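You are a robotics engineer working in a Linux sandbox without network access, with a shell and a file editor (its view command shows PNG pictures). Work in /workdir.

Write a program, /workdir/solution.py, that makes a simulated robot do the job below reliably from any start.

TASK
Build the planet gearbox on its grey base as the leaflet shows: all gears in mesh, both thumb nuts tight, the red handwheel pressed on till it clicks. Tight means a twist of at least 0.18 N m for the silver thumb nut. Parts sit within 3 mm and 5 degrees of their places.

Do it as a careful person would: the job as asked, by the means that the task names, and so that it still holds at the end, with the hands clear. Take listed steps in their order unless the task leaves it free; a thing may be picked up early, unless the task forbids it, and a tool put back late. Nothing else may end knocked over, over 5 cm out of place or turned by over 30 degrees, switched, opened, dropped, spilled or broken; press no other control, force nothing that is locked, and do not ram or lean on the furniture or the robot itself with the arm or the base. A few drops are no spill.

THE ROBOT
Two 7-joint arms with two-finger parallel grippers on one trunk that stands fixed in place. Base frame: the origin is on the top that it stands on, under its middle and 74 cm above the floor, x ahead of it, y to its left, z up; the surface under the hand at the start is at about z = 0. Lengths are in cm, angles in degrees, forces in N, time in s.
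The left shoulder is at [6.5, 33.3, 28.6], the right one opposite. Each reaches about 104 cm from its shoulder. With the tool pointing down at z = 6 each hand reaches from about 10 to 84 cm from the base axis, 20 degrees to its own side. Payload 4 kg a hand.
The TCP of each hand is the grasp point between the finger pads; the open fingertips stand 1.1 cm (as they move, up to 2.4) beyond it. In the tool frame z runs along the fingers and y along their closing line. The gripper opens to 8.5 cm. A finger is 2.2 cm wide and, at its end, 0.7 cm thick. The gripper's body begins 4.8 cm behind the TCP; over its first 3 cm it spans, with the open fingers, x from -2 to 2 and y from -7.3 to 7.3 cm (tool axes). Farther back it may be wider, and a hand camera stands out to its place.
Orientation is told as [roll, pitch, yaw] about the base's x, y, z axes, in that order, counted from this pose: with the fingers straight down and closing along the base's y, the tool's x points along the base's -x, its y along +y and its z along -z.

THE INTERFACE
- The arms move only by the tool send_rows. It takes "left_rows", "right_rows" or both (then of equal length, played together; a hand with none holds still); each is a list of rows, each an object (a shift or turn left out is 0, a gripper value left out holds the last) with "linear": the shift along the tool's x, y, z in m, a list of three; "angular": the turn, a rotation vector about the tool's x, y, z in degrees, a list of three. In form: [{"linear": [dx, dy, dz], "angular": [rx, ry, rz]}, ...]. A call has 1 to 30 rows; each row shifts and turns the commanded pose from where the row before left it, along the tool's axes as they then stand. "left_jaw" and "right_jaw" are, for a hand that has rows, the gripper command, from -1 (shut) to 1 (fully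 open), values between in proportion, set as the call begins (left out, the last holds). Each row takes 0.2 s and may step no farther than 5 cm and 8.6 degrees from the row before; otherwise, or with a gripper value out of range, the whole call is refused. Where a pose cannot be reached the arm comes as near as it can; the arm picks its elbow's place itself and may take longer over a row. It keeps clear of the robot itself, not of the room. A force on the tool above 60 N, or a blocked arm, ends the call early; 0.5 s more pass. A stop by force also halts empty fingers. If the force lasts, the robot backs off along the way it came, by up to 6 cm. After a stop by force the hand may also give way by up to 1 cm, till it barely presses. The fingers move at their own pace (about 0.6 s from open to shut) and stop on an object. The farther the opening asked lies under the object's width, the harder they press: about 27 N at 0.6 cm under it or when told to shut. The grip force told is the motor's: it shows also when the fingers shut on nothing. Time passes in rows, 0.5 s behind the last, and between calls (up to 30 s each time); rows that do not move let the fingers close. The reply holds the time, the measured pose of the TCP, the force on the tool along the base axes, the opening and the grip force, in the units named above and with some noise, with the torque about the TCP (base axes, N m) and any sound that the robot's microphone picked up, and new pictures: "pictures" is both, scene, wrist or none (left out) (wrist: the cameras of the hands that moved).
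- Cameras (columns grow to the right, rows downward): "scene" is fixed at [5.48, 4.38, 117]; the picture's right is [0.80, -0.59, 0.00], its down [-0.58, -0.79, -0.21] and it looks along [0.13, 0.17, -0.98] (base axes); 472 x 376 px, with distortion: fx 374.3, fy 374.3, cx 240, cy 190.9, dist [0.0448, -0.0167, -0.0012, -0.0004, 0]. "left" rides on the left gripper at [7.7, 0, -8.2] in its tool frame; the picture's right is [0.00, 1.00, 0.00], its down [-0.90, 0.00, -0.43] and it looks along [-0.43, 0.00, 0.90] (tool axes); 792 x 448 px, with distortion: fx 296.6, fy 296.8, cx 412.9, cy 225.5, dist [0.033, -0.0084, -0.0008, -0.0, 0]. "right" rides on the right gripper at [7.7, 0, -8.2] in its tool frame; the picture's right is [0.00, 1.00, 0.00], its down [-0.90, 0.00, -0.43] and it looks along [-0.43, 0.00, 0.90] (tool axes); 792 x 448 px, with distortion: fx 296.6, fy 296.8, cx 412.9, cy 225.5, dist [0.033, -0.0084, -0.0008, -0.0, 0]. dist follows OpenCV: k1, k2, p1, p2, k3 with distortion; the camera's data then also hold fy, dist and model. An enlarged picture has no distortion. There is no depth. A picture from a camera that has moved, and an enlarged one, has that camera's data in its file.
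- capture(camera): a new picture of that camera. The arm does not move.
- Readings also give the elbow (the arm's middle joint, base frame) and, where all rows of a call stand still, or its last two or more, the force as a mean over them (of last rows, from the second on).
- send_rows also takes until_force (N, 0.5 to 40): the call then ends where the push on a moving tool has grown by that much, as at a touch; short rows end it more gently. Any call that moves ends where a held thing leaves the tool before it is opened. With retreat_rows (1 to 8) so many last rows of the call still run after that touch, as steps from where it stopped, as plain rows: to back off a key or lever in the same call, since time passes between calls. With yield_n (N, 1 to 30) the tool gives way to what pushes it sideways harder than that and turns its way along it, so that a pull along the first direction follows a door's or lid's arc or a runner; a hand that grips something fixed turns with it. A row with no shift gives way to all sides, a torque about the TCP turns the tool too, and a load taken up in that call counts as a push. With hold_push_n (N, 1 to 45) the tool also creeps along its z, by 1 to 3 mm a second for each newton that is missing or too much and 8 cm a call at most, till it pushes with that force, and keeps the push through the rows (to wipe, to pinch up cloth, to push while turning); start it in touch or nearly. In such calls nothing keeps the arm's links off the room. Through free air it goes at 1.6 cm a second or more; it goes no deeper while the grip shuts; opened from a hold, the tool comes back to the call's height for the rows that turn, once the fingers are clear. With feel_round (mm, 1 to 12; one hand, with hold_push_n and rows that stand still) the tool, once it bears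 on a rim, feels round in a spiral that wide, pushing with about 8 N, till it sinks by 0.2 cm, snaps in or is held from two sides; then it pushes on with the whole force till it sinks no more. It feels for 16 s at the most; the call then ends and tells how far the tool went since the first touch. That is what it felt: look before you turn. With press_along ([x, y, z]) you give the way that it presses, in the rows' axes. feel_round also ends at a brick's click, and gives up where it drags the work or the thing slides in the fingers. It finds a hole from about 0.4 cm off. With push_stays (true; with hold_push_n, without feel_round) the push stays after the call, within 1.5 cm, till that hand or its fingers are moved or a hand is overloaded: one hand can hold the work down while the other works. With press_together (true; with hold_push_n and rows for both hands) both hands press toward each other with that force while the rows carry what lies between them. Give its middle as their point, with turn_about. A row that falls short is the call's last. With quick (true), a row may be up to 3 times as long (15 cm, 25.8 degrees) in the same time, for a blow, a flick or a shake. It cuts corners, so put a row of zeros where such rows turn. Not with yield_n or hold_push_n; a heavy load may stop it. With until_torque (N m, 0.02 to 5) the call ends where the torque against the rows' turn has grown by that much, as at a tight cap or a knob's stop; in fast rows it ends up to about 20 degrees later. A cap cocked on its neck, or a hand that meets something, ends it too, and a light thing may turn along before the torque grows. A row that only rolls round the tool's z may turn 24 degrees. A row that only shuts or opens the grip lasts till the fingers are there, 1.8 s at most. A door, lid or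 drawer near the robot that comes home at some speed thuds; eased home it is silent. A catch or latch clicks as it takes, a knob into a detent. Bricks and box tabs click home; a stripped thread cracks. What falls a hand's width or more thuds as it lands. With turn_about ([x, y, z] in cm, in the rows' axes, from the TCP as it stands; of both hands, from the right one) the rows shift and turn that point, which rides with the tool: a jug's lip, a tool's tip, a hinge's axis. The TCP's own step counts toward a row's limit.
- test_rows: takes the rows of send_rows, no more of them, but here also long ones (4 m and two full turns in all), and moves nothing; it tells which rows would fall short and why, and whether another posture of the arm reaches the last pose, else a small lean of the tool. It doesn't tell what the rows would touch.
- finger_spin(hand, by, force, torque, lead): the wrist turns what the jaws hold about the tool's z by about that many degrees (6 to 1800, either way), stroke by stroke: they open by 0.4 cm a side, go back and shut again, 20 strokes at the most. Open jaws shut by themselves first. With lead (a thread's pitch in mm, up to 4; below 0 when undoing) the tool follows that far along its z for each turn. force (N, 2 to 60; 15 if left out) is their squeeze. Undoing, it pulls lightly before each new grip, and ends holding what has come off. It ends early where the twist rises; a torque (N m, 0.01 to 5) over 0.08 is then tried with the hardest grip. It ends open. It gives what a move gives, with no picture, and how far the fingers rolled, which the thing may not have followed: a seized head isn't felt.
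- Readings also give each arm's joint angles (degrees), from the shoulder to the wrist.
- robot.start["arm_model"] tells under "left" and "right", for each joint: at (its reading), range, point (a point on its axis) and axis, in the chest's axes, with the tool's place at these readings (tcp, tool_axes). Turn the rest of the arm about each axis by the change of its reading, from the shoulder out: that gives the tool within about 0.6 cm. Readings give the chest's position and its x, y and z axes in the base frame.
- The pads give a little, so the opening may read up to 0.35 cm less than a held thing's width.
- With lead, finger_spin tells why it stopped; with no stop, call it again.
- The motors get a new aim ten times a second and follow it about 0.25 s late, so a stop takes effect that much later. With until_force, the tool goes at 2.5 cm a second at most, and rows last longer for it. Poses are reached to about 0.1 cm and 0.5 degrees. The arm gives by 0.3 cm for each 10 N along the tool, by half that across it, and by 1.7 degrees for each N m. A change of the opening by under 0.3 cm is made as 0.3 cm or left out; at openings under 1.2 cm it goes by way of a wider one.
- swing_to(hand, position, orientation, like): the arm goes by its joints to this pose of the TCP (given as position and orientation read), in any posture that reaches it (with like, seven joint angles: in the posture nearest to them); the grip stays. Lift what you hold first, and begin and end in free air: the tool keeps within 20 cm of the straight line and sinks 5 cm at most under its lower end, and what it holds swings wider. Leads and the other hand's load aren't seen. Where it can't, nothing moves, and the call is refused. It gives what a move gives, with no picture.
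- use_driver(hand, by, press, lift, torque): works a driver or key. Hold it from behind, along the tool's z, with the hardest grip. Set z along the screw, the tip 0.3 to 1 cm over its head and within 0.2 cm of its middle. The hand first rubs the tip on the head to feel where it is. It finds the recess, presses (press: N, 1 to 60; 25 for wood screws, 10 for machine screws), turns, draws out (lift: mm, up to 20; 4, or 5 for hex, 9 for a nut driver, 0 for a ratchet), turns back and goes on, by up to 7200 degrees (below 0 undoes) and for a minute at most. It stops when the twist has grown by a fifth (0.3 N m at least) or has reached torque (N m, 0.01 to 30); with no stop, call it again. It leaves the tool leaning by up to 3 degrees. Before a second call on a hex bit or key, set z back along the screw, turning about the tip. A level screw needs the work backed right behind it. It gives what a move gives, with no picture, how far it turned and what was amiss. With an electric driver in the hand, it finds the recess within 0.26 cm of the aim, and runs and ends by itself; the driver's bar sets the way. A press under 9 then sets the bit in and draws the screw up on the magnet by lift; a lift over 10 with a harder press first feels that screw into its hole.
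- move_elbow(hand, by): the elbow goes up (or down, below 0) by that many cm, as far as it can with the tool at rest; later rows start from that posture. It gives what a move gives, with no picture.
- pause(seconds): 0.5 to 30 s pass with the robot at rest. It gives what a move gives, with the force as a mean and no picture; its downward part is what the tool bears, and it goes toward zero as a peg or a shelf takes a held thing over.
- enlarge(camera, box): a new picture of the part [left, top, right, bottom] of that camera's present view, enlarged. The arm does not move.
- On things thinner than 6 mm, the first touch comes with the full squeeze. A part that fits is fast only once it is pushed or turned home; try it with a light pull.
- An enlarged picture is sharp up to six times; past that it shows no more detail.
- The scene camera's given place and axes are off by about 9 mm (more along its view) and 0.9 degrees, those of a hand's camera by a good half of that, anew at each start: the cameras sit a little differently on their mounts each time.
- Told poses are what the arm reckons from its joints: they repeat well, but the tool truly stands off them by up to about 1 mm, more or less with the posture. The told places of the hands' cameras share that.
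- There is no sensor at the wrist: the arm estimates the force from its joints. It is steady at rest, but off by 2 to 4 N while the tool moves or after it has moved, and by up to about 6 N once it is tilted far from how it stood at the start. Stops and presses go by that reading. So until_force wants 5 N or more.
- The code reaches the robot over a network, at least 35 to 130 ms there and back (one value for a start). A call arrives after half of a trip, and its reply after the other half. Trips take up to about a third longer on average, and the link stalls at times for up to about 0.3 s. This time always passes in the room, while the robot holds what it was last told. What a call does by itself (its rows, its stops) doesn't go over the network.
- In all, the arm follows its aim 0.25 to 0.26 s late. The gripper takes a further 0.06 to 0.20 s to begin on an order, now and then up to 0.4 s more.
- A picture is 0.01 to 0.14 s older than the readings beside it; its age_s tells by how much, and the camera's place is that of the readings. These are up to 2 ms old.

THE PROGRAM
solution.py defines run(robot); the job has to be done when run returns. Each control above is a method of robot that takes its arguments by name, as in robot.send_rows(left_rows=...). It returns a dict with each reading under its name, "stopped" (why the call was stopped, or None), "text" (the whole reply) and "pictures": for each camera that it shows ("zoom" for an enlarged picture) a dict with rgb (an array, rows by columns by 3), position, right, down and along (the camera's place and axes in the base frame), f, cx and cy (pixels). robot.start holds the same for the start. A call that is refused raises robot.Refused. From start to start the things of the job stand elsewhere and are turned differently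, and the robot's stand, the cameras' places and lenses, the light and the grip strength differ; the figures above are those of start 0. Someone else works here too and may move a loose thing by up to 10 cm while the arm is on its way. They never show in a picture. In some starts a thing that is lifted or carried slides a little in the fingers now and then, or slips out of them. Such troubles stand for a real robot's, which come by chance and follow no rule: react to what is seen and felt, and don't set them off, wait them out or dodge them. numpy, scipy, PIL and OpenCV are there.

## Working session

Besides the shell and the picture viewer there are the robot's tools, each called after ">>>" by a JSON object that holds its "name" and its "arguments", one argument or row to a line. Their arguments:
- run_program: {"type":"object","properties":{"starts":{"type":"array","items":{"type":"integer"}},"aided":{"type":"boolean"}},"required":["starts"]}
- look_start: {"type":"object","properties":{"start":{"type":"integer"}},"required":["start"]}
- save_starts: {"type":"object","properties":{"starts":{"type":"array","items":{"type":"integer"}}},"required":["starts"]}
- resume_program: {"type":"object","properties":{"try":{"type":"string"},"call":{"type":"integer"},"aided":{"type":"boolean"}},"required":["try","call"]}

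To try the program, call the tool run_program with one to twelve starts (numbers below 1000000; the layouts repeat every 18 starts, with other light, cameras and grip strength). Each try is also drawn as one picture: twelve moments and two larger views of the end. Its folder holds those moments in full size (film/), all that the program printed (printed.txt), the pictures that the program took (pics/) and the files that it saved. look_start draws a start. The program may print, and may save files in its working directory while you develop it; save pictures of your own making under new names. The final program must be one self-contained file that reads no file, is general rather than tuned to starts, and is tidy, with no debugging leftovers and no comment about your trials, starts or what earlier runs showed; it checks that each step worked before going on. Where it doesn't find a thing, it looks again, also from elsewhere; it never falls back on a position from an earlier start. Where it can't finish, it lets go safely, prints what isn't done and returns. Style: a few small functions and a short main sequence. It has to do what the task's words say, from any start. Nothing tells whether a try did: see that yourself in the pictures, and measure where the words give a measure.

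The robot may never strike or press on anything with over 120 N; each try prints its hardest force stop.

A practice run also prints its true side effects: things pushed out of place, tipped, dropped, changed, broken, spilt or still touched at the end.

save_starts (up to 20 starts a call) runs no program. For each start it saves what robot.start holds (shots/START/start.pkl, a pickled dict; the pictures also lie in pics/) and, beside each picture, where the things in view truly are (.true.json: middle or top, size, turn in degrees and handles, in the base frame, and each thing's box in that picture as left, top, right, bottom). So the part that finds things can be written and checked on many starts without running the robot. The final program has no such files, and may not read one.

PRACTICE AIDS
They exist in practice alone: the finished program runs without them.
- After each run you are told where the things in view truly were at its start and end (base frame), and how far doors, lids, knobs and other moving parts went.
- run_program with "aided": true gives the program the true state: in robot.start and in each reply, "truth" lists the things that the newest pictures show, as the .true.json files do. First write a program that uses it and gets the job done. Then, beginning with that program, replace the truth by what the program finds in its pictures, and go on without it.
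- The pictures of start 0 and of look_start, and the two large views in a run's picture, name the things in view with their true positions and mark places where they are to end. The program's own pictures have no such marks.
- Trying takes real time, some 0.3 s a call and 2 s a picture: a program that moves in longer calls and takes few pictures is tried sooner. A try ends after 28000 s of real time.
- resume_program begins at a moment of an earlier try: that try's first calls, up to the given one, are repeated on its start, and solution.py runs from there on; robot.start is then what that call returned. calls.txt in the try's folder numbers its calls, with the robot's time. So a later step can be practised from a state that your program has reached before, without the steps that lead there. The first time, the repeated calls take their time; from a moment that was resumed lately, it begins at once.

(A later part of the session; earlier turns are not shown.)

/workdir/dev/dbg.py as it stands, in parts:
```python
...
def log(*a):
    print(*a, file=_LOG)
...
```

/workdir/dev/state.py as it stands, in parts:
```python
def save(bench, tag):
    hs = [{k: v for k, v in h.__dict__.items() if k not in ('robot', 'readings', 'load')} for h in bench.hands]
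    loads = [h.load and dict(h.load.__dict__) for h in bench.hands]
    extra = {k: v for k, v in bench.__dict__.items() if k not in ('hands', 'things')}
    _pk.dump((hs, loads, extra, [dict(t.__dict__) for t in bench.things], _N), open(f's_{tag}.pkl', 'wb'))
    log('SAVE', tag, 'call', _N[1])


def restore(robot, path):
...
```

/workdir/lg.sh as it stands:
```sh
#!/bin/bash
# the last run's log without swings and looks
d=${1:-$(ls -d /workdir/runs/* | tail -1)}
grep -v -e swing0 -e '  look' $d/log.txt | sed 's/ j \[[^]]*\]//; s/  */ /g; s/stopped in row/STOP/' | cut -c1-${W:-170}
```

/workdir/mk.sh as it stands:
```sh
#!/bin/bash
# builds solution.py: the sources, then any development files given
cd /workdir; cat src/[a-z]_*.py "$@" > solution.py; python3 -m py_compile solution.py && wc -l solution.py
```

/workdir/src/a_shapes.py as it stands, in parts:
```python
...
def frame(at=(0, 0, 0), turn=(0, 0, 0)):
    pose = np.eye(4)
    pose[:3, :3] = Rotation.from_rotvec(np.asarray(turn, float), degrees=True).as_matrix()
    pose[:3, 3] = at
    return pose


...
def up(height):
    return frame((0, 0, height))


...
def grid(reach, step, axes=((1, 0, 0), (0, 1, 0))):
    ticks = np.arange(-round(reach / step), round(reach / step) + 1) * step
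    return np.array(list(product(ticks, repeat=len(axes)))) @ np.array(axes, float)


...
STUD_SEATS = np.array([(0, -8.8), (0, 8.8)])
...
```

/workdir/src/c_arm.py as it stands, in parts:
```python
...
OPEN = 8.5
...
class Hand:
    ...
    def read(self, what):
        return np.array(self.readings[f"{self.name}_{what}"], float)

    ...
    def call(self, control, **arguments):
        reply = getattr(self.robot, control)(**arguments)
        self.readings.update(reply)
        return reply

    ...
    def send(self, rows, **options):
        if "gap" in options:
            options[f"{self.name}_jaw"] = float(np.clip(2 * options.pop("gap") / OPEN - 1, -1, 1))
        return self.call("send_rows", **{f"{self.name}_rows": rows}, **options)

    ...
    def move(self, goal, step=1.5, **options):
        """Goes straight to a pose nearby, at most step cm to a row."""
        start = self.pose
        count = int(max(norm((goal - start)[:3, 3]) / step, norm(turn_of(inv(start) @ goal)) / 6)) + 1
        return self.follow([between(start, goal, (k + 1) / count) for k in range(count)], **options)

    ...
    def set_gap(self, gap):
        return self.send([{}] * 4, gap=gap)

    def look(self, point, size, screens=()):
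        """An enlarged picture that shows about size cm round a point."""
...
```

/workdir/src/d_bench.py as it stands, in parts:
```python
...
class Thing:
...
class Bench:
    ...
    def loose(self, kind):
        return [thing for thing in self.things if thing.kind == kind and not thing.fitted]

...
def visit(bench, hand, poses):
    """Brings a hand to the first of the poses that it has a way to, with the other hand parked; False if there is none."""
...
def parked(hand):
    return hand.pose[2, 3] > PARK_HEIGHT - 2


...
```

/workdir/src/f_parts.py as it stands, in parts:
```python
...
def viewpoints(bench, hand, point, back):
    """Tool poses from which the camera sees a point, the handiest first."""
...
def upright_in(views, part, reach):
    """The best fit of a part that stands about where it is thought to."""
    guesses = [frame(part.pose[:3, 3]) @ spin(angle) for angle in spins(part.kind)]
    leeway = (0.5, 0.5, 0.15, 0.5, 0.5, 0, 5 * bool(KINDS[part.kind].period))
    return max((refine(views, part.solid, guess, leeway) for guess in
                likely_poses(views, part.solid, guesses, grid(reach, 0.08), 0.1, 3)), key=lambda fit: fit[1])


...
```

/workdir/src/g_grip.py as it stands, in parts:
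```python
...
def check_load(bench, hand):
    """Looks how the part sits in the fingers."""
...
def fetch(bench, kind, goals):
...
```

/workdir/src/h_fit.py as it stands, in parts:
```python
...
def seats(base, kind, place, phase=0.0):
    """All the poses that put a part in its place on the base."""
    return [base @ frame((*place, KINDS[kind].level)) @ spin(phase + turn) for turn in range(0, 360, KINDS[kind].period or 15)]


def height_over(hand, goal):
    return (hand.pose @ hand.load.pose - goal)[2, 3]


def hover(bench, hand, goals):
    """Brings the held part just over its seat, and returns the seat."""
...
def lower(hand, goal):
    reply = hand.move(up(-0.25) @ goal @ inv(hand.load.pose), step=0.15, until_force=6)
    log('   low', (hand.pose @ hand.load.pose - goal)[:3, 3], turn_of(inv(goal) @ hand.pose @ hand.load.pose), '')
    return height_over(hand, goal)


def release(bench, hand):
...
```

```bash
cd /workdir && cat src/g_grip.py src/h_fit.py dev/dbg.py dev/state.py
```

```text
# ---------------------------------------------------------------- gripping

@dataclass
class Plan:
    hand: Hand
    tool: np.ndarray
    gap: float
    cost: float


def grip(kind, turn, side, tilt):
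    """A tool pose in the frame of the part that it grips."""
    lean = abs(np.sin(np.radians(tilt)))
    at = np.add(KINDS[kind].tips, (0, 0, 1.3 * lean))
    return spin(turn) @ tool_pose(at, side, tilt) @ up(0.45 * lean - fingertip(KINDS[kind].width))


def strain(bench, hand, tool, gap, obstacles):
    """How awkward it is to bring the hand down to a tool pose; infinite if it cannot be done."""
    slack = min(hand.slack(up(height) @ tool) for height in (0, 6))
    room = min(bench.clearance(hand, up(height) @ tool, gap, obstacles) for height in (0, 1.5, 3, 6)) if slack > 1 else 0
    return 10 / min(room, 1.2) + 40 / min(slack, 12) + abs(hand.posture(tool)[[1, 5]]).sum() / 100 if room > 0.12 else np.inf


def best_goal(bench, hand, kind, held, goals):
    """The cost of the best of the goals for a part that is held so in the tool frame, and that goal."""
    obstacles = bench.obstacles(hand, but=[thing for thing in bench.loose(kind) if norm(thing.middle[:2] - goals[0][:2, 3]) < 1])
    costs = [strain(bench, hand, goal @ inv(held), min(KINDS[kind].width + 0.8, OPEN), obstacles) for goal in goals]
    return min(costs), goals[np.argmin(costs)]


def plan_grip(bench, part, goals, hands, tilts):
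    """The best way to grip a part so that it can be put down in one of the goal poses, or None."""
    kind, plans = KINDS[part.kind], []
    turns = [0] if kind.period == 360 else range(0, 360, 15)
    for tilt in tilts:
        for hand, side in product(hands, (90, -90) if kind.tips[0] else (0,)):
            obstacles = bench.obstacles(hand, but=[part])
            options = [Plan(hand, tool, gap, strain(bench, hand, tool, gap, obstacles) + extra)
                       for gap, extra in ((min(kind.width + 1.6, OPEN), 0), (kind.width + 0.7, 8))
                       for tool in [part.pose @ grip(part.kind, turn, side, tilt) for turn in turns]]
            plan = min(options, key=lambda option: option.cost)
            if plan.cost < np.inf:
                plan.cost += abs(tilt) + 3 * parked(hand) + best_goal(bench, hand, part.kind, inv(plan.tool) @ part.pose, goals)[0]
                plans.append(plan)
        if any(plan.cost < 35 + abs(tilt) for plan in plans):
            break
    return min((plan for plan in plans if plan.cost < np.inf), key=lambda plan: plan.cost, default=None)


def check_load(bench, hand):
    """Looks how the part sits in the fingers."""
    load = hand.load
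    if not -0.5 < hand.gap - KINDS[load.kind].width < 0.3:
        raise Trouble(f"the {load.kind} is not in the fingers")
    view = hand.look(apply(hand.pose, load.middle), 2 * load.solid.size + 1)
    tool = hand.pose
    turn = 3 * bool(KINDS[load.kind].period)
    pose, score = refine([view], load.solid, tool @ load.pose, (0.1, 0.1, 0.1, 0.5, 1, 0, turn), tool)
    log('LOADfree', load.kind, (inv(tool) @ pose)[:3, 3], 'change', (inv(tool) @ pose - load.pose)[:3, 3], turn_of(inv(load.pose) @ inv(tool) @ pose), round(score, 2))
    pose, score = refine([view], load.solid, tool @ load.pose, (0.1 * (load.solid.size > 5), 0.1, 0.1, 0.5, 1, 0, turn), tool)
    log('LOAD', load.kind, (inv(tool) @ pose)[:3, 3], 'change', (inv(tool) @ pose - load.pose)[:3, 3], turn_of(inv(load.pose) @ inv(tool) @ pose), round(score, 2))
    load.pose = inv(tool) @ pose


def pick(bench, part, plan):
    hand = plan.hand
    hand.set_gap(plan.gap)
    travel(bench, hand, up(part.solid.levels[-1] - KINDS[part.kind].tips[2] + 1.5) @ plan.tool)
    hand.move(up(0.6) @ plan.tool, step=0.5, until_force=8)
    if hand.move(plan.tool, step=0.3, until_force=8)["stopped"]:
        raise Trouble(f"the fingers met something at the {part.kind}")
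    held = inv(hand.pose) @ part.pose
    hand.set_gap(0)
    bench.things.remove(part)
    hand.load = Thing(part.kind, held)
    hand.move(up(2) @ hand.pose, step=0.7)
    check_load(bench, hand)


def fetch(bench, kind, goals):
    part = min(bench.loose(kind), key=lambda thing: norm(thing.middle - bench.base[:3, 3]))
    plan = plan_grip(bench, part, goals, bench.hands, (0, 12, -12, 24, -24))
    plan.hand.set_gap(OPEN)
    measure(bench, plan.hand, part, up(4 + part.solid.size) @ plan.tool)
    plan = plan_grip(bench, part, goals, [plan.hand], (0, 12, -12, 24, -24))
    log('PLAN', kind, plan.hand.name, plan.hand.posture(plan.tool), lean_of(plan.tool @ DOWN), plan.gap, plan.cost)
    pick(bench, part, plan)
    return plan.hand


# ---------------------------------------------------------------- fitting

def seats(base, kind, place, phase=0.0):
    """All the poses that put a part in its place on the base."""
    return [base @ frame((*place, KINDS[kind].level)) @ spin(phase + turn) for turn in range(0, 360, KINDS[kind].period or 15)]


def height_over(hand, goal):
    return (hand.pose @ hand.load.pose - goal)[2, 3]


def hover(bench, hand, goals):
    """Brings the held part just over its seat, and returns the seat."""
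    kind = KINDS[hand.load.kind]
    _, goal = best_goal(bench, hand, hand.load.kind, hand.load.pose, goals)
    travel(bench, hand, up(kind.entry + 2) @ goal @ inv(hand.load.pose))
    check_load(bench, hand)
    for height in (0.9, 0.5, 0.25):
        hand.move(up(kind.entry + height) @ goal @ inv(hand.load.pose), step=0.4)
        log('   off', (hand.pose @ hand.load.pose - goal)[:3, 3], turn_of(inv(goal) @ hand.pose @ hand.load.pose))
    return goal


def lower(hand, goal):
    reply = hand.move(up(-0.25) @ goal @ inv(hand.load.pose), step=0.15, until_force=6)
    log('   low', (hand.pose @ hand.load.pose - goal)[:3, 3], turn_of(inv(goal) @ hand.pose @ hand.load.pose), '')
    return height_over(hand, goal)


def release(bench, hand):
    part = Thing(hand.load.kind, hand.pose @ hand.load.pose, True)
    hand.set_gap(min(KINDS[part.kind].width + 0.8, OPEN))
    hand.load = None
    bench.things.append(part)
    hand.move(up(5) @ hand.pose, step=0.8)
    return part


def fit(bench, kind, place, phase=0.0):
    hand = fetch(bench, kind, seats(bench.base, kind, place, phase))
    goal = hover(bench, hand, seats(hand.base, kind, place, phase))
    if lower(hand, goal) > 0.2:
        reply = hand.send([{}] * 3, hold_push_n=10, feel_round=3)
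        log('   felt', height_over(hand, goal), reply['text'][-300:])
    part = release(bench, hand)
    hand.set_gap(OPEN)
    part.pose = goal
    pose, score = refine([look_at(bench, hand, part)], part.solid, goal, (0.1, 0.1, 0.3, 1, 1, 0, 3 * bool(KINDS[kind].period)))
    log('FITTED', kind, (pose - goal)[:3, 3], turn_of(inv(goal) @ pose), round(score, 2))
    part.pose = pose
    return part


# ---- development only
import pickle as _pk, time as _tm, sys as _sys
np.set_printoptions(suppress=True, precision=2, linewidth=200)
_LOG = open('log.txt', 'w', buffering=1)
_N = [0, 0]
def log(*a):
    print(*a, file=_LOG)
_look, _call = Hand.look, Hand.call
def _look2(self, point, size, screens=()):
    v = _look(self, point, size, screens)
    _N[0] += 1
    v.id = _N[0]
    pic = dict(self.readings['pictures']['zoom'])
    pic['rgb'] = cv2.imencode('.png', pic['rgb'][..., ::-1])[1]
    names = {id(s): k for k, s in {**SHAPES, **FIXTURES}.items()}
    _pk.dump(dict(pic=pic, err=self.mount_error, tool=self.pose, gap=self.gap, hand=self.name, point=np.array(point), size=size, base=self.base,
                  screens=[(names.get(id(s)), p) for s, p in screens], who=_sys._getframe(1).f_code.co_name), open(f'v{_N[0]:03d}.pkl', 'wb'))
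    log(f'  look v{_N[0]:03d}', self.name, _sys._getframe(1).f_code.co_name, np.array(point), size)
    return v
def _call2(self, control, **a):
    r = _call(self, control, **a)
    _N[1] += 1
    if control not in ('enlarge', 'pause', 'test_rows', 'capture') or (control == 'pause' and a['seconds'] != 0.5):
        n = self.name
        opts = {k: (np.round(v, 2).tolist() if not isinstance(v, str) else v) for k, v in a.items() if not k.endswith('_rows') and k not in ('hand', 'like', 'position', 'orientation')}
        known = ('t', 'stopped', 'text', 'pictures', 'truth')
        extra = {k: v for k, v in r.items() if k not in known and 'went since' not in k and not k.startswith(('left_', 'right_', 'chest', 'left joints', 'right joints'))}
        log(f'    #{_N[1]} {r["t"]} {n[0]} {control[:5]}{len(a.get(n+"_rows", []))}', opts or '', r[n + '_position'], r[n + '_orientation'], 'F', r.get(n + '_mean force', r[n + '_wrist_force']), 'g', r[n + '_finger_gap'], r[n + '_grip_force'],
            'j', np.round(r[n + '_joint angles']).astype(int).tolist(), r['stopped'] or '', extra or '')
    return r
Hand.look, Hand.call = _look2, _call2


def save(bench, tag):
    hs = [{k: v for k, v in h.__dict__.items() if k not in ('robot', 'readings', 'load')} for h in bench.hands]
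    loads = [h.load and dict(h.load.__dict__) for h in bench.hands]
    extra = {k: v for k, v in bench.__dict__.items() if k not in ('hands', 'things')}
    _pk.dump((hs, loads, extra, [dict(t.__dict__) for t in bench.things], _N), open(f's_{tag}.pkl', 'wb'))
    log('SAVE', tag, 'call', _N[1])


def restore(robot, path):
    hs, loads, extra, things, n = _pk.load(open(path, 'rb'))
    _N[:] = n
    readings, hands = dict(robot.start), []
    for d, l in zip(hs, loads):
        h = Hand.__new__(Hand); h.__dict__.update(d, robot=robot, readings=readings, load=l and Thing(**l)); hands.append(h)
    bench = Bench.__new__(Bench); bench.__dict__.update(extra, hands=hands, things=[Thing(**t) for t in things])
    return bench


def from_truth(bench, truth):
    names = dict(axle='steel axle', sun='sun gear', planet='planet gear', ring='ring gear', spacer='spacer', plate='bridge plate', bush='bush', nut='thumb nut', wheel='handwheel', holder='holder', leaflet='gearbox leaflet')
    for t in truth:
        for kind, name in names.items():
            if name in t['name']:
                pose = frame((*t['centre'][:2], 0)) @ spin(t['yaw'] + 90)
                if kind == 'plate': pose = pose @ frame((-0.9, 0, 0))
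                if kind == 'leaflet': pose = pose @ frame(turn=(90, 0, 0))
                if not any(x.kind == kind and norm(x.pose[:2, 3] - pose[:2, 3]) < 1 for x in bench.things):
                    bench.things.append(Thing(kind, pose))
```

```bash
cd /workdir && cat dev/e2.py dev/e3.py dev/e4.py dev/dv.py
```

```text
def run(robot):
    readings = dict(robot.start)
    hands = [Hand(robot, name, readings) for name in ("left", "right")]
    bench = Bench(hands, find_base(hands))
    for cam in ('left', 'right', 'scene'):
        t = hands[0].call('capture', camera=cam)['truth']
        from_truth(bench, t['things'] if isinstance(t, dict) else t)
    t = robot.start['truth']
    from_truth(bench, t['things'] if isinstance(t, dict) else t)
    log([(t.kind, t.pose[:2, 3]) for t in bench.things])
    for hand in hands:
        calibrate(bench, hand)
        log('CAL', hand.base[:3, 3], turn_of(hand.base), hand.mount_error[:3, 3], turn_of(hand.mount_error))
    save(bench, 'cal')
    for place in AXLE_SEATS:
        fit(bench, 'axle', place)
    fit(bench, 'sun', (0, 0))
    save(bench, 'sun')


def phase_of(bench, kind):
    hand = [h for h in bench.hands if not parked(h)][0]
    view = hand.look(bench.base[:3, 3], 13)
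    out = []
    for part in bench.fitted(kind):
        view.screens = view.screens[:1] + bench.screens(part.middle, but=[part])
        pose, score = refine([view], part.solid, part.pose, (0.2, 0.2, 0.01, 0.3, 0.3, 0, 5))
        out.append(bearing((inv(hand.base) @ pose)[:, 0]))
        log('PHASE', kind, wrap(out[-1], 30), (inv(hand.base) @ pose)[:3, 3], score)
    return out


def nut(bench, place):
    hand = fetch(bench, 'nut', seats(bench.base, 'nut', place))
    goal = hover(bench, hand, seats(hand.base, 'nut', place))
    lower(hand, goal)
    save(bench, 'nut')
    r = hand.send([{}] * 3, hold_push_n=8, feel_round=2)
    log('   felt', height_over(hand, goal), r['stopped'])
    for k in range(5):
        r = hand.call('finger_spin', hand=hand.name, by=1800, lead=1.25, torque=0.3)
        log('   spun', height_over(hand, goal), repr(r['text'][-500:]))
        if r['stopped']: break
    save(bench, 'spun')
    hand.load = None
    hand.set_gap(OPEN)
    hand.move(up(4) @ hand.pose)
    hand.look(goal[:3, 3], 6)


def run(robot):
    bench = restore(robot, '/workdir/runs/013_start1/s_bush.pkl')
    bench.things.remove(min(bench.loose('nut'), key=lambda t: t.pose[0, 3]))
    nut(bench, STUD_SEATS[0])
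    save(bench, 'nut1')
    hand = fetch(bench, 'wheel', seats(bench.base, 'wheel', (0, 0)))
    goal = hover(bench, hand, seats(hand.base, 'wheel', (0, 0)))
    lower(hand, goal)
    save(bench, 'wheel')
    for f in (8, 15, 22, 30):
        r = hand.send([{}] * 8, hold_push_n=f)
        log('   push', f, height_over(hand, goal), repr(r['text'][-300:]))
    check_load(bench, hand)
    release(bench, hand)
    hand.look(goal[:3, 3], 8)


LEAFLET_STANCE = frame(turn=(90, 0, 0))


def find_leaflet(bench):
    """Looks at the leaflet behind the base, and puts its true pose in place of the rough ones."""
    rough = bench.base @ frame((27.5, 0, -BASE_HEIGHT))
    for hand, turn, tilt in product(sorted(bench.hands, key=parked), (0, 15, -15), (30, 20)):
        pose = bench.base @ tool_pose((4, 0, 34), 180 + turn, tilt)
        if bench.allows(hand, pose, OPEN, bench.obstacles(hand), 2):
            travel(bench, hand, pose)
            view = hand.look(apply(rough, (-3, 0, 9)), 55)
            guesses = [rough @ spin(angle) @ LEAFLET_STANCE for angle in range(-12, 13, 1)]
            pose, score = max((refine([view], FIXTURES["leaflet"], guess, (2, 2, 0, 0, 0, 2, 0), reaches=(0.8, 0.5, 0.3))
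                               for guess in likely_poses([view], FIXTURES["leaflet"], guesses, grid(15, 0.3, ((0.4, 0, 0), (0, 1, 0))), 0.3, 4)), key=lambda fit: fit[1])
            log('LEAFLET', pose[:3, 3], bearing(pose[:, 0]), score)
            bench.things = [thing for thing in bench.things if thing.kind != "leaflet"] + [Thing("leaflet", pose)]
            return


def look_down(bench, point, back, size):
    """A view of a point by the handier hand, or None if neither can see it."""
    for hand in sorted(bench.hands, key=lambda hand: norm((point - hand.shoulder)[:2]) + 18 * parked(hand)):
        if visit(bench, hand, viewpoints(bench, hand, point, back)):
            return hand.look(point, size, bench.screens(point, reach=40))


def scan(bench, near):
    spots = apply(bench.base, grid(56, 4) - (0, 0, BASE_HEIGHT))
    spots = spots[abs(apply(inv(bench.base), spots)[:, 0]) < 37]
    for thing in bench.things:
        spots = spots[np.min(norm(spots[:, None, :2] - thing.skin[::3, :2], axis=2), axis=1) > 1.5]
    while len(spots):
        first = np.argmin(norm(spots - near, axis=1))
        view = look_down(bench, spots[norm(spots - spots[first], axis=1) < 22].mean(0), 28, 32)
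        done = norm(spots - spots[first], axis=1) < 5
        log('SCAN', len(spots), spots[first], view is None)
        spots = spots[~(done | (view is not None and view.shows(spots, 30)))]


def run(robot):
    readings = dict(robot.start)
    hands = [Hand(robot, name, readings) for name in ("left", "right")]
    bench = Bench(hands, find_base(hands))
    bench.things += [Thing("leaflet", bench.base @ frame((26, y, -BASE_HEIGHT)) @ LEAFLET_STANCE) for y in (-12, 12)]
    for hand in hands[::-1]:
        calibrate(bench, hand)
        log('CAL', hand.base[:3, 3], turn_of(hand.base), hand.mount_error[:3, 3], turn_of(hand.mount_error))
    find_leaflet(bench)
    scan(bench, bench.base[:3, 3] + (0, 200, 0))
    save(bench, 'scan')
import sys,pickle,glob,time,json,os
_src=''.join(open(f).read() for f in sorted(glob.glob('/workdir/src/[a-z]_*.py')))
exec(compile(_src,'sol','exec'))
from PIL import Image
np.set_printoptions(suppress=True,precision=2,linewidth=170)
def draw(v,items,s=1,text=''):
    im=cv2.resize(np.clip(v.rgb*1.25,0,255).astype(np.uint8),None,fx=s,fy=s,interpolation=cv2.INTER_AREA if s<1 else cv2.INTER_CUBIC)
    for solid,pose in items:
        for u in v.edges_of(solid,pose)[1]:
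            cv2.circle(im,(int(round((u[0]+.5)*s-.5)),int(round((u[1]+.5)*s-.5))),1 if s>=1 else 0,(0,255,0),-1)
    cv2.putText(im,text,(3,14),0,.5,(255,255,0)); return im
def tile(ims,cols,out='/tmp/a.png'):
    h=max(i.shape[0] for i in ims);w=max(i.shape[1] for i in ims); W=np.zeros((h*((len(ims)+cols-1)//cols),w*cols,3),np.uint8)
    for k,i in enumerate(ims): W[k//cols*h:k//cols*h+i.shape[0],k%cols*w:k%cols*w+i.shape[1]]=i
    Image.fromarray(W).save(out)
def load(f,err=None):
    d=pickle.load(open(f,'rb')); pic=dict(d['pic']); pic['rgb']=cv2.imdecode(pic['rgb'],1)[...,::-1].copy()
    sc=[({**SHAPES,**FIXTURES}[n],p) for n,p in d['screens'] if n]
    v=View(pic,d['err'] if err is None else err,[(fingers_solid(d['gap']),d['tool'])]+sc); v.d=d; return v
_NAMES = dict(axle='steel axle', sun='sun gear', planet='planet gear', ring='ring gear', spacer='black spacer', plate='bridge plate', bush='collar bush', nut='silver thumb nut', wheel='handwheel', holder='axle holder', leaflet='gearbox leaflet')
def truth(s):
    out=[]
    for f in glob.glob(f'/workdir/shots/{s}/pics/*.true.json'):
        for t in json.load(open(f))['things']:
            for k,n in _NAMES.items():
                if n in t['name'] and not any(o.kind==k and norm(o.c-t['centre'])<1 for o in out):
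                    pose=frame((*t['centre'][:2],0))@spin(t['yaw']+90)
                    if k=='plate': pose=pose@frame((-.9,0,0))
                    if k=='leaflet': pose=pose@frame(turn=(90,0,0))
                    th=Thing(k,pose); th.c=np.array(t['centre']); th.tilt=t['tilt']; out.append(th)
    return out
def scans(run):
    return [v for v in map(load,sorted(glob.glob(f'/workdir/runs/{run}/v*.pkl'))) if v.d['who']=='look_down']
```

View /workdir/start0/pics/000_scene.png

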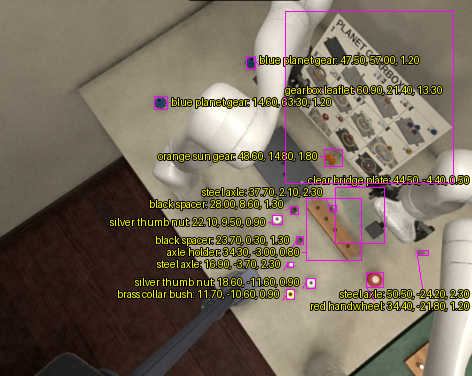

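```bash
cd /workdir && ls runs && ls runs/014* | head -30 && ./lg.sh runs/014_start1 | head -40; nproc; free -g
```

```text
002_start1
003_start1
004_start1
005_start1
006_start1
007_start11
008_start11
009_start1
010_start1
011_start1
012_start1
013_start1
014_start1
015_start0
015_start11
016_start0
016_start12
016_start14
016_start5
016_start7
016_start8
calls.txt
film
film.png
log.txt
pics
printed.txt
solution.py
v078.pkl
v079.pkl
 #487 819.1 l send_4 {'left_jaw': 1.0} [34.43, 12.29, 12.62] [0.9, -11.1, 120.0] F [0.0, 0.02, 1.84] g 8.53 0.1 
MEASURE nut [ 16.65 -13.52 -0. ] [-0.19 0.37 -0. ] 0.61 moved [-0.05 0.18 -0. ]
PLAN nut left [-76.83 43.39 99.96 -0.68 36.55 -1.29] 0.41782360514844025 4.359999999999999 32.756938383633084
 #496 834.4 l send_4 {'left_jaw': 0.03} [16.7, -13.71, 8.57] [0.2, 0.0, 98.1] F [1.94, -0.38, 2.05] g 4.4 0.1 
 #498 837.2 l send_6 {'until_force': 8} [16.69, -13.49, 3.61] [0.2, 0.0, 105.0] F [1.51, -1.44, 1.47] g 4.4 0.0 
 #499 838.7 l send_5 {'until_force': 8} [16.67, -13.46, 2.98] [0.2, 0.0, 105.0] F [1.57, 0.47, 0.09] g 4.4 0.1 
 #500 840.5 l send_4 {'left_jaw': -1.0} [16.65, -13.5, 2.98] [0.6, 0.2, 105.1] F [1.45, 1.05, 0.34] g 0.0 26.6 
 #501 842.0 l send_5 [16.65, -13.5, 4.98] [0.6, 0.2, 105.1] F [2.19, 0.66, 1.32] g 0.0 26.7 
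2
               total        used        free      shared  buff/cache   available
Mem:               3           0           3           0           0           3
Swap:              0           0           0
```

```bash
cd /workdir && cat > dev/e3.py <<'EOF'


def refetch(bench, kind, goals):
    for k in range(3):
        part = min(bench.loose(kind), key=lambda thing: norm(thing.middle - bench.base[:3, 3]))
        try:
            return fetch(bench, kind, goals)
        except Trouble as e:
            log('TROUBLE', e)
            hand = [h for h in bench.hands if not parked(h)][0]
            if hand.load: bench.things.append(part)
            hand.load = None
            hand.set_gap(OPEN)
            visit(bench, hand, viewpoints(bench, hand, part.middle, 16))
            view = hand.look(part.middle, 24)
            best = []
            for shift in grid(9, 4.5):
                p = Thing(kind, frame(shift) @ part.pose)
                best.append(upright_in([view], p, 2.4))
            best = [b for b in best if all(norm((b[0] - o.pose)[:2, 3]) > 2 for o in bench.things if o is not part)]
            pose, score = max(best, key=lambda b: b[1])
            log('REFOUND', pose[:3, 3], score, (pose - part.pose)[:3, 3])
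            part.pose = pose


def nut(bench, place):
    hand = refetch(bench, 'nut', seats(bench.base, 'nut', place))
    goal = hover(bench, hand, seats(hand.base, 'nut', place))
    save(bench, 'hover')
    lower(hand, goal)
    save(bench, 'nut')
    r = hand.send([{}] * 3, hold_push_n=5)
    log('   pushed', height_over(hand, goal), r['stopped'])
    for k in range(4):
        r = hand.call('finger_spin', hand=hand.name, by=1800, lead=1.25, torque=0.3)
        log('   spun', height_over(hand, goal), repr(r['text'][:1500]))
        if r['stopped']: break
    save(bench, 'spun')
    hand.load = None
    hand.set_gap(OPEN)
    hand.move(up(4) @ hand.pose)
    hand.look(goal[:3, 3], 6)


def run(robot):
    bench = restore(robot, '/workdir/runs/013_start1/s_bush.pkl')
    nut(bench, STUD_SEATS[0])
    save(bench, 'nut1')
EOF
./mk.sh dev/dbg.py dev/state.py dev/e3.py
```

```text
1006 solution.py
```

>>> {"name": "resume_program", "arguments": {
  "try": "013_start1",
  "call": 486
}}

```text
start 1: the program ran to its end; ended at 1062 s after 50 calls; force stops 0; side effects: none; picture: runs/017_start1/film.png
truly, at the start (base frame, cm): steel axle middle [37.9, -28.8, 2.3], turned 49.0 degrees; blue planet gear middle [24.1, 52.1, 1.2], turned -130.0 degrees; steel axle middle [42.3, -17.3, 2.3], turned -113.0 degrees; blue planet gear middle [21.0, 26.8, 1.2], turned -150.0 degrees; steel axle middle [45.8, 10.2, 2.3], turned -43.0 degrees; blue planet gear middle [32.6, 51.2, 1.2], turned 13.0 degrees; orange sun gear middle [46.7, 1.7, 3.3], turned -12.0 degrees; plywood ring gear middle [37.7, 36.9, 0.7], turned 161.0 degrees; clear bridge plate middle [55.3, -13.0, 0.5], turned -148.0 degrees; black spacer middle [22.3, -20.7, 1.3], turned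 170.0 degrees; black spacer middle [40.7, -5.6, 1.3], turned -117.0 degrees; brass collar bush middle [19.5, 3.9, 0.9], turned -29.0 degrees; silver thumb nut middle [16.7, -13.7, 0.9], turned -127.0 degrees; silver thumb nut middle [14.5, -7.3, 0.9], turned 103.0 degrees; red handwheel middle [47.9, -26.2, 1.2], turned -21.0 degrees; gearbox leaflet middle [61.6, 20.8, 13.3], turned -92.0 degrees
truly, at the end (base frame, cm): steel axle middle [32.5, 9.4, 2.7], turned 64.0 degrees; blue planet gear middle [32.5, 9.4, 2.8], turned 75.0 degrees; steel axle middle [32.5, 15.6, 2.7], turned -80.0 degrees; blue planet gear middle [37.9, 12.5, 2.8], turned 136.0 degrees; steel axle middle [37.9, 12.5, 2.7], turned -28.0 degrees; blue planet gear middle [32.5, 15.6, 2.8], turned -76.0 degrees; orange sun gear middle [34.3, 12.5, 3.9], turned -59.0 degrees; plywood ring gear middle [34.3, 12.5, 2.3], turned -160.0 degrees; clear bridge plate middle [35.2, 12.6, 4.5], turned -90.0 degrees; black spacer middle [34.3, 21.3, 2.9], turned 156.0 degrees; black spacer middle [34.3, 3.6, 2.8], turned -160.0 degrees; brass collar bush middle [34.3, 12.5, 5.0], turned -28.0 degrees; silver thumb nut middle [16.7, -13.7, 0.9], turned -127.0 degrees; silver thumb nut middle [34.3, 3.7, 5.8], turned 110.0 degrees; red handwheel middle [47.9, -26.2, 1.2], turned -21.0 degrees; axle holder middle [34.3, -13.0, 0.8], turned -90.0 degrees
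```

```bash
cd /workdir && W=1700 ./lg.sh | head -60; cat runs/017_start1/printed.txt | head; tail -20 runs/017_start1/calls.txt | cut -c1-250
```

```text
 #487 819.1 l send_4 {'left_jaw': 1.0} [34.48, 12.29, 12.63] [0.9, -11.1, 120.0] F [0.0, 0.02, 1.84] g 8.53 0.1 
MEASURE nut [14.44 -7.19 0.01] [-0.85 0.44 -0. ] 0.58 moved [-0.06 0.11 0.01]
PLAN nut left [-77.65 38.03 114.06 -1.35 27.18 -1.46] 0.955119135016394 4.359999999999999 32.70504253671108
 #495 832.0 l send_4 {'left_jaw': 0.03} [14.5, -7.27, 8.59] [0.1, -0.1, 103.0] F [0.81, -0.57, 1.37] g 4.4 0.1 
 #497 835.0 l send_7 {'until_force': 8} [14.45, -7.15, 3.66] [0.6, 0.6, 104.8] F [1.02, -0.37, 1.99] g 4.4 0.1 
 #498 836.6 l send_5 {'until_force': 8} [14.48, -7.17, 2.93] [0.6, 0.7, 105.3] F [2.51, -1.05, 1.15] g 4.4 0.1 
 #499 838.4 l send_4 {'left_jaw': -1.0} [14.49, -7.18, 2.94] [0.6, 0.7, 105.3] F [2.55, -1.04, 1.21] g 0.0 26.5 
 #500 839.9 l send_5 [14.51, -7.16, 4.97] [0.6, 0.7, 105.3] F [0.12, 1.23, 1.72] g 0.0 26.5 
TROUBLE the nut is not in the fingers
 #501 841.9 l send_4 {'left_jaw': 1.0} [14.51, -7.17, 4.97] [0.6, 0.7, 105.3] F [-0.05, 1.22, 1.68] g 8.53 0.0 
REFOUND [20.76 -7.48 -0.24] 0.7810651 [ 6.32 -0.29 -0.26]
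 #505 848.5 l send_4 {'left_jaw': 1.0} [14.43, -7.18, 16.88] [-0.2, 0.0, 100.1] F [-0.07, -0.83, 2.85] g 8.53 0.1 
MEASURE nut [20.7 -7.53 -0.02] [ 0.03 -0.37 -0. ] 0.56 moved [-0.05 -0.05 0.22]
PLAN nut left [-70.36 39.81 109.34 0.71 30.75 4.03] 0.3746889148198622 4.359999999999999 32.74851972042789
 #512 861.7 l send_4 {'left_jaw': 0.03} [20.77, -7.5, 8.34] [0.2, -0.1, 105.2] F [-0.02, -1.67, 2.7] g 4.4 0.0 
 #514 864.4 l send_6 {'until_force': 8} [20.66, -7.53, 3.57] [-0.5, 0.2, 104.7] F [1.45, 0.54, 2.19] g 4.4 0.1 
 #515 865.8 l send_4 {'until_force': 8} [20.66, -7.54, 2.93] [-0.3, -0.2, 104.7] F [-0.11, 0.06, 1.27] g 4.4 0.0 
 #516 867.5 l send_4 {'left_jaw': -1.0} [20.66, -7.54, 2.95] [-0.3, -0.2, 104.7] F [-0.13, 0.18, 1.45] g 2.67 32.6 
 #517 869.1 l send_5 [20.67, -7.53, 5.04] [-0.3, -0.2, 104.7] F [-0.03, -2.16, 2.03] g 2.67 32.7 
LOADfree nut [-0.14 0.01 3.17] change [-0.15 0.04 0.23] [-0.01 -0.07 -0. ] 0.63
LOAD nut [ 0.06 -0.01 3. ] change [0.05 0.02 0.05] [-3.13 -0.21 0.01] 0.52
 #520 872.1 l send_4 [20.65, -7.55, 7.98] [-0.3, -0.2, 104.7] F [1.88, -0.71, 1.47] g 2.67 32.4 
LOADfree nut [-0.07 -0.03 3.11] change [-0.13 -0.02 0.12] [0.62 0.49 0.03] 0.65
LOAD nut [ 0.05 -0.05 2.99] change [-0. -0.04 -0.01] [0.06 0.11 0.01] 0.54
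 #525 877.6 l send_5 [34.34, 3.7, 10.13] [-0.5, -3.4, 134.9] F [-0.45, -1.23, 0.75] g 2.67 32.9 
 off [0. 0.06 2.12] [ 0.12 0.1 -0.03]
 #526 878.8 l send_3 [34.32, 3.56, 9.89] [-0.5, -3.3, 134.9] F [0.21, -1.44, 0.6] g 2.67 32.5 
 off [-0.01 -0.08 1.88] [ 0.02 0.08 -0.03]
 #527 880.0 l send_3 [34.33, 3.71, 9.58] [-0.5, -3.3, 134.9] F [-0.85, 0.14, 0.75] g 2.67 33.4 
 off [-0. 0.07 1.57] [ 0.02 0.08 -0.03]
SAVE hover call 527
 #528 882.4 l send_15 {'until_force': 6} [34.29, 3.68, 8.73] [-0.4, -3.4, 134.9] F [-1.6, -1.4, 1.2] g 2.67 32.5 STOP 9 (left hand): the force on the tool changed by as much as was asked; the commanded pose now lies on the row's line, as far along as the tool got {'stopped in row 9 (left hand)': "the force on the tool changed by as much as was asked; the commanded pose now lies on the row's line, as far along as the tool got"}
 low [-0.05 0.04 0.72] [ 0.09 0.2 -0.02] 
SAVE nut call 528
 #529 883.5 l send_3 {'hold_push_n': 5} [34.28, 3.68, 8.72] [-0.7, -3.1, 134.9] F [-2.92, 0.3, 4.84] g 2.67 32.8 
 pushed 0.711248397515555 None
 #530 947.7 l finge0 {'by': 1800, 'lead': 1.25, 'torque': 0.3} [34.34, 3.61, 8.47] [-1.3, 2.9, -85.1] F [-1.39, -0.75, 0.48] g 4.0 0.0 {'fingers rolled': 940.0, 'strokes': 6}
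 spun 0.4674709642686423 't: 947.7\nleft_position: [34.34, 3.61, 8.47]\nleft_orientation: [-1.3, 2.9, -85.1]\nleft_wrist_force: [-1.1, -0.9, 0.6]\nleft_mean force: [-1.39, -0.75, 0.48]\nleft_wrist_torque: [0.05, -0.43, -0.15]\nleft_finger_gap: 4.0\nleft_grip_force: 0.0\nleft_joint angles: [8.2, 52.0, -64.1, 107.0, 53.4, 62.0, 169.7]\nleft_elbow: [38.6, 29.2, 54.9]\nright_position: [27.0, -69.36, 47.95]\nright_orientation: [-0.1, 0.2, 120.1]\nright_wrist_force: [-1.0, 0.9, -1.4]\nright_mean force: [-1.09, 1.01, -1.41]\nright_wrist_torque: [0.03, -0.03, 0.01]\nright_finger_gap: 8.53\nright_grip_force: 0.0\nright_joint angles: [-59.4, 16.7, 1.4, 54.8, -0.6, 108.3, 0.6]\nright_elbow: [11.69, -43.71, 68.89]\nchest position: [0.01, 0.01, 28.59]\nchest axes: [[1.0, 0.0, 0.0], [0.0, 1.0, 0.0], [0.0, 0.0, 1.0]]\nfingers rolled: 940.0\nstrokes: 6'
 #531 1019.0 l finge0 {'by': 1800, 'lead': 1.25, 'torque': 0.3} [34.32, 3.64, 8.39] [-0.7, 2.7, -85.1] F [-0.53, -1.4, 2.36] g 3.92 0.1 {'fingers rolled': 900.0, 'strokes': 6}
 spun 0.3857055033145622 't: 1019.0\nleft_position: [34.32, 3.64, 8.39]\nleft_orientation: [-0.7, 2.7, -85.1]\nleft_wrist_force: [-0.3, -1.2, 2.5]\nleft_mean force: [-0.53, -1.4, 2.36]\nleft_wrist_torque: [0.2, -0.24, 0.08]\nleft_finger_gap: 3.92\nleft_grip_force: 0.1\nleft_joint angles: [7.9, 52.5, -65.1, 107.6, 54.9, 62.3, 168.1]\nleft_elbow: [38.83, 29.3, 54.71]\nright_position: [27.0, -69.36, 47.95]\nright_orientation: [-0.1, 0.2, 120.1]\nright_wrist_force: [-1.0, 0.9, -1.4]\nright_mean force: [-0.93, 0.85, -1.28]\nright_wrist_torque: [0.02, -0.03, 0.03]\nright_finger_gap: 8.53\nright_grip_force: 0.1\nright_joint angles: [-59.4, 16.7, 1.5, 54.8, -0.6, 108.3, 0.7]\nright_elbow: [11.69, -43.71, 68.89]\nchest position: [0.01, 0.01, 28.59]\nchest axes: [[1.0, 0.0,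 0.0], [0.0, 1.0, 0.0], [0.0, 0.0, 1.0]]\nfingers rolled: 900.0\nstrokes: 6'
 #532 1057.8 l finge0 {'by': 1800, 'lead': 1.25, 'torque': 0.3} [34.39, 3.62, 8.4] [3.0, 0.6, 3.9] F [-0.68, -0.72, 2.68] g 3.92 0.1 the twist at the wrist rose to the torque asked for {'fingers rolled': 322.0, 'strokes': 4}
 spun 0.3912108487140573 't: 1057.8\nleft_position: [34.39, 3.62, 8.4]\nleft_orientation: [3.0, 0.6, 3.9]\nleft_wrist_force: [-0.5, -0.8, 2.4]\nleft_mean force: [-0.68, -0.72, 2.68]\nleft_wrist_torque: [0.33, -0.41, -0.11]\nleft_finger_gap: 3.92\nleft_grip_force: 0.1\nleft_joint angles: [17.7, 41.6, -44.5, 107.7, 38.7, 50.2, 93.5]\nleft_elbow: [32.51, 25.29, 60.41]\nright_position: [27.0, -69.36, 47.95]\nright_orientation: [-0.1, 0.2, 120.1]\nright_wrist_force: [-1.0, 0.9, -1.3]\nright_mean force: [-0.97, 0.88, -1.3]\nright_wrist_torque: [0.05, -0.03, 0.02]\nright_finger_gap: 8.53\nright_grip_force: 0.0\nright_joint angles: [-59.4, 16.7, 1.5, 54.8, -0.6, 108.3, 0.7]\nright_elbow: [11.69, -43.71, 68.89]\nchest position: [0.01, 0.01, 28.59]\nchest axes: [[1.0, 0.0, 0.0], [0.0, 1.0, 0.0], [0.0, 0.0, 1.0]]\nfingers rolled: 322.0\nstrokes: 4\nstopped: the twist at the wrist rose to the torque asked for'
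SAVE spun call 532
 #533 1059.5 l send_4 {'left_jaw': 1.0} [34.39, 3.62, 8.4] [3.0, 0.6, 3.9] F [-0.5, -0.73, 2.56] g 8.53 0.0 
 #534 1061.1 l send_5 [34.39, 3.6, 12.39] [2.9, 0.6, 3.9] F [-0.65, -1.81, 1.25] g 8.53 0.0 
SAVE nut1 call 536
517 869.1 s send_rows
518 870.1 s pause
519 870.1 s enlarge
520 872.1 s send_rows
521 873.6 s swing_to
522 874.9 s swing_to
523 875.9 s pause
524 876.0 s enlarge
525 877.6 s send_rows
526 878.8 s send_rows
527 880.0 s send_rows
528 882.4 s send_rows
529 883.5 s send_rows
530 947.7 s finger_spin
531 1019.0 s finger_spin
532 1057.8 s finger_spin
533 1059.5 s send_rows
534 1061.1 s send_rows
535 1062.2 s pause
536 1062.2 s enlarge
```

View /workdir/runs/017_start1/film.png

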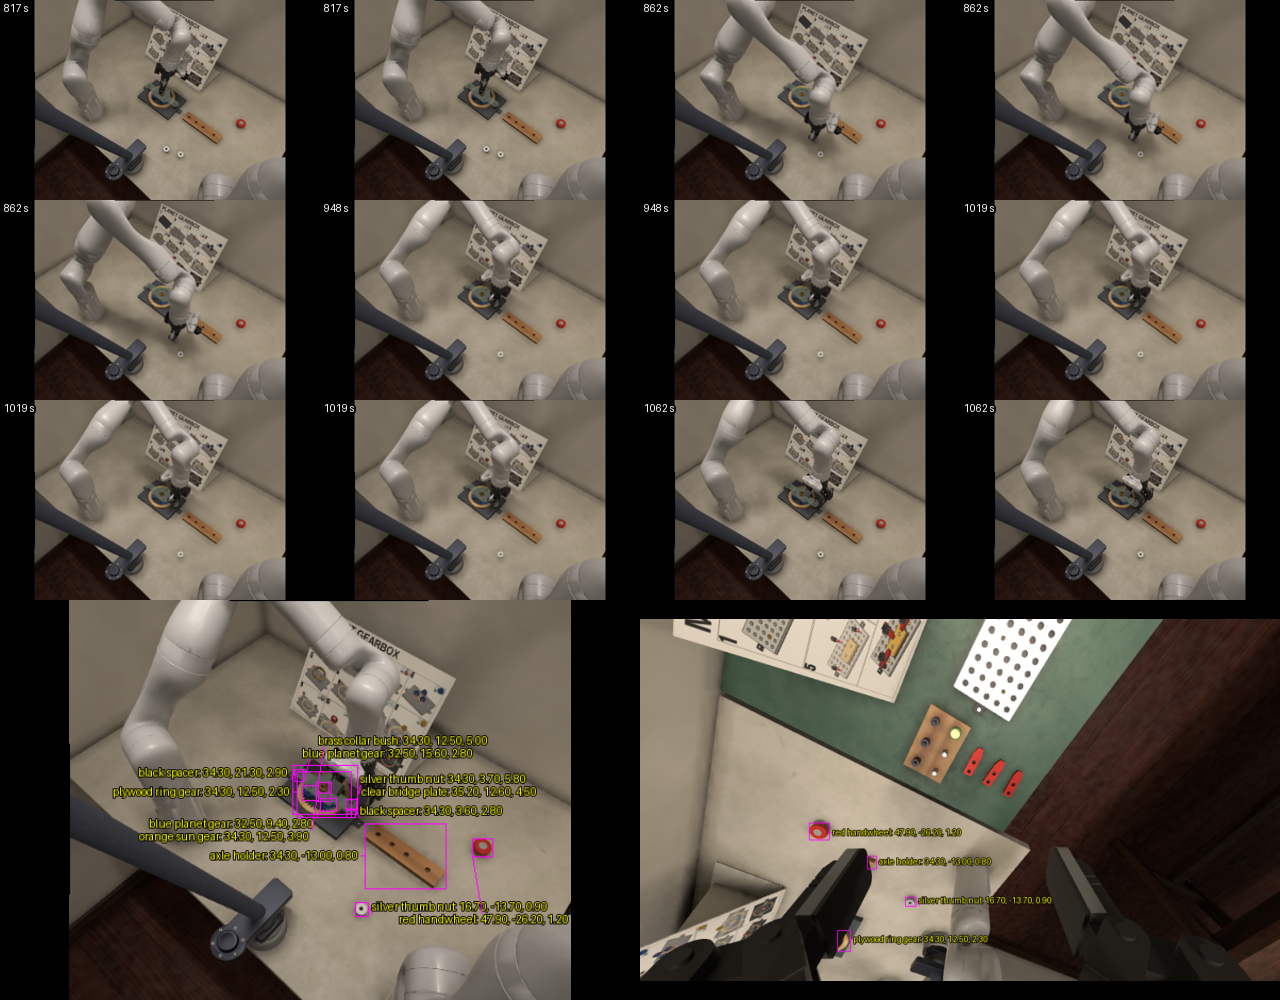

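```bash
cd /workdir && python3 - <<'EOF'
s=open('dev/e3.py').read()
i=s.index('def run(robot)')
s=s[:i]+'''def run(robot):
    bench = restore(robot, '/workdir/runs/017_start1/s_spun.pkl')
    hand = bench.hands[0]
    hand.set_gap(0)
    for k in range(3):
        r = hand.send([dict(angular=[0, 0, 1.5])] * 10, until_torque=0.25)
        log('   turn', hand.read('wrist_torque'), hand.read('orientation'), r['stopped'])
        r = hand.send([{}] * 4)
        log('   rest', hand.read('wrist_torque'), hand.read('orientation'), r['stopped'])
    hand.set_gap(4)
    log('   open', hand.read('wrist_torque'))
    for t in (0.3, 0.5, 0.8):
        r = hand.call('finger_spin', hand=hand.name, by=360, lead=1.25, torque=t)
        log('   spun', t, repr(r['text'][-200:]))
    hand.load = None
    hand.set_gap(OPEN)
    hand.move(up(6) @ hand.pose)
    hand = refetch(bench, 'wheel', seats(bench.base, 'wheel', (0, 0)))
    goal = hover(bench, hand, seats(hand.base, 'wheel', (0, 0)))
    save(bench, 'hover')
    lower(hand, goal)
    save(bench, 'wheel')
    for f in (8, 15, 22, 30):
        r = hand.send([{}] * 8, hold_push_n=f)
        log('   push', f, height_over(hand, goal), repr(r['text'][-150:]))
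    check_load(bench, hand)
    release(bench, hand)
    hand.look(goal[:3, 3], 8)
'''
open('dev/e3.py','w').write(s)
EOF
./mk.sh dev/dbg.py dev/state.py dev/e3.py
```

```text
1030 solution.py
```

>>> {"name": "resume_program", "arguments": {
  "try": "017_start1",
  "call": 532
}}

```text
start 1: the program ran to its end; ended at 1234 s after 54 calls; force stops 0; side effects: none; picture: runs/018_start1/film.png
truly, at the start (base frame, cm): steel axle middle [37.9, -28.8, 2.3], turned 49.0 degrees; blue planet gear middle [24.1, 52.1, 1.2], turned -130.0 degrees; steel axle middle [42.3, -17.3, 2.3], turned -113.0 degrees; blue planet gear middle [21.0, 26.8, 1.2], turned -150.0 degrees; steel axle middle [45.8, 10.2, 2.3], turned -43.0 degrees; blue planet gear middle [32.6, 51.2, 1.2], turned 13.0 degrees; orange sun gear middle [46.7, 1.7, 3.3], turned -12.0 degrees; plywood ring gear middle [37.7, 36.9, 0.7], turned 161.0 degrees; clear bridge plate middle [55.3, -13.0, 0.5], turned -148.0 degrees; black spacer middle [22.3, -20.7, 1.3], turned 170.0 degrees; black spacer middle [40.7, -5.6, 1.3], turned -117.0 degrees; brass collar bush middle [19.5, 3.9, 0.9], turned -29.0 degrees; silver thumb nut middle [16.7, -13.7, 0.9], turned -127.0 degrees; silver thumb nut middle [14.5, -7.3, 0.9], turned 103.0 degrees; red handwheel middle [47.9, -26.2, 1.2], turned -21.0 degrees; gearbox leaflet middle [61.6, 20.8, 13.3], turned -92.0 degrees
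truly, at the end (base frame, cm): steel axle middle [32.5, 9.4, 2.7], turned 64.0 degrees; blue planet gear middle [32.5, 9.4, 2.8], turned 75.0 degrees; steel axle middle [32.5, 15.6, 2.7], turned -79.0 degrees; blue planet gear middle [37.9, 12.5, 2.8], turned 135.0 degrees; steel axle middle [37.9, 12.5, 2.7], turned -28.0 degrees; blue planet gear middle [32.5, 15.6, 2.8], turned -76.0 degrees; orange sun gear middle [34.3, 12.5, 3.9], turned -59.0 degrees; plywood ring gear middle [34.3, 12.5, 2.3], turned -160.0 degrees; clear bridge plate middle [35.2, 12.6, 4.5], turned -90.0 degrees; black spacer middle [34.4, 21.3, 2.9], turned 156.0 degrees; black spacer middle [34.3, 3.6, 2.8], turned -160.0 degrees; brass collar bush middle [34.3, 12.5, 5.0], turned -29.0 degrees; silver thumb nut middle [16.7, -13.7, 0.9], turned -127.0 degrees; silver thumb nut middle [34.3, 3.7, 5.8], turned 103.0 degrees; red handwheel middle [34.3, 12.5, 7.3], turned 25.0 degrees; gearbox leaflet middle [61.6, 20.8, 13.3], turned -92.0 degrees
```

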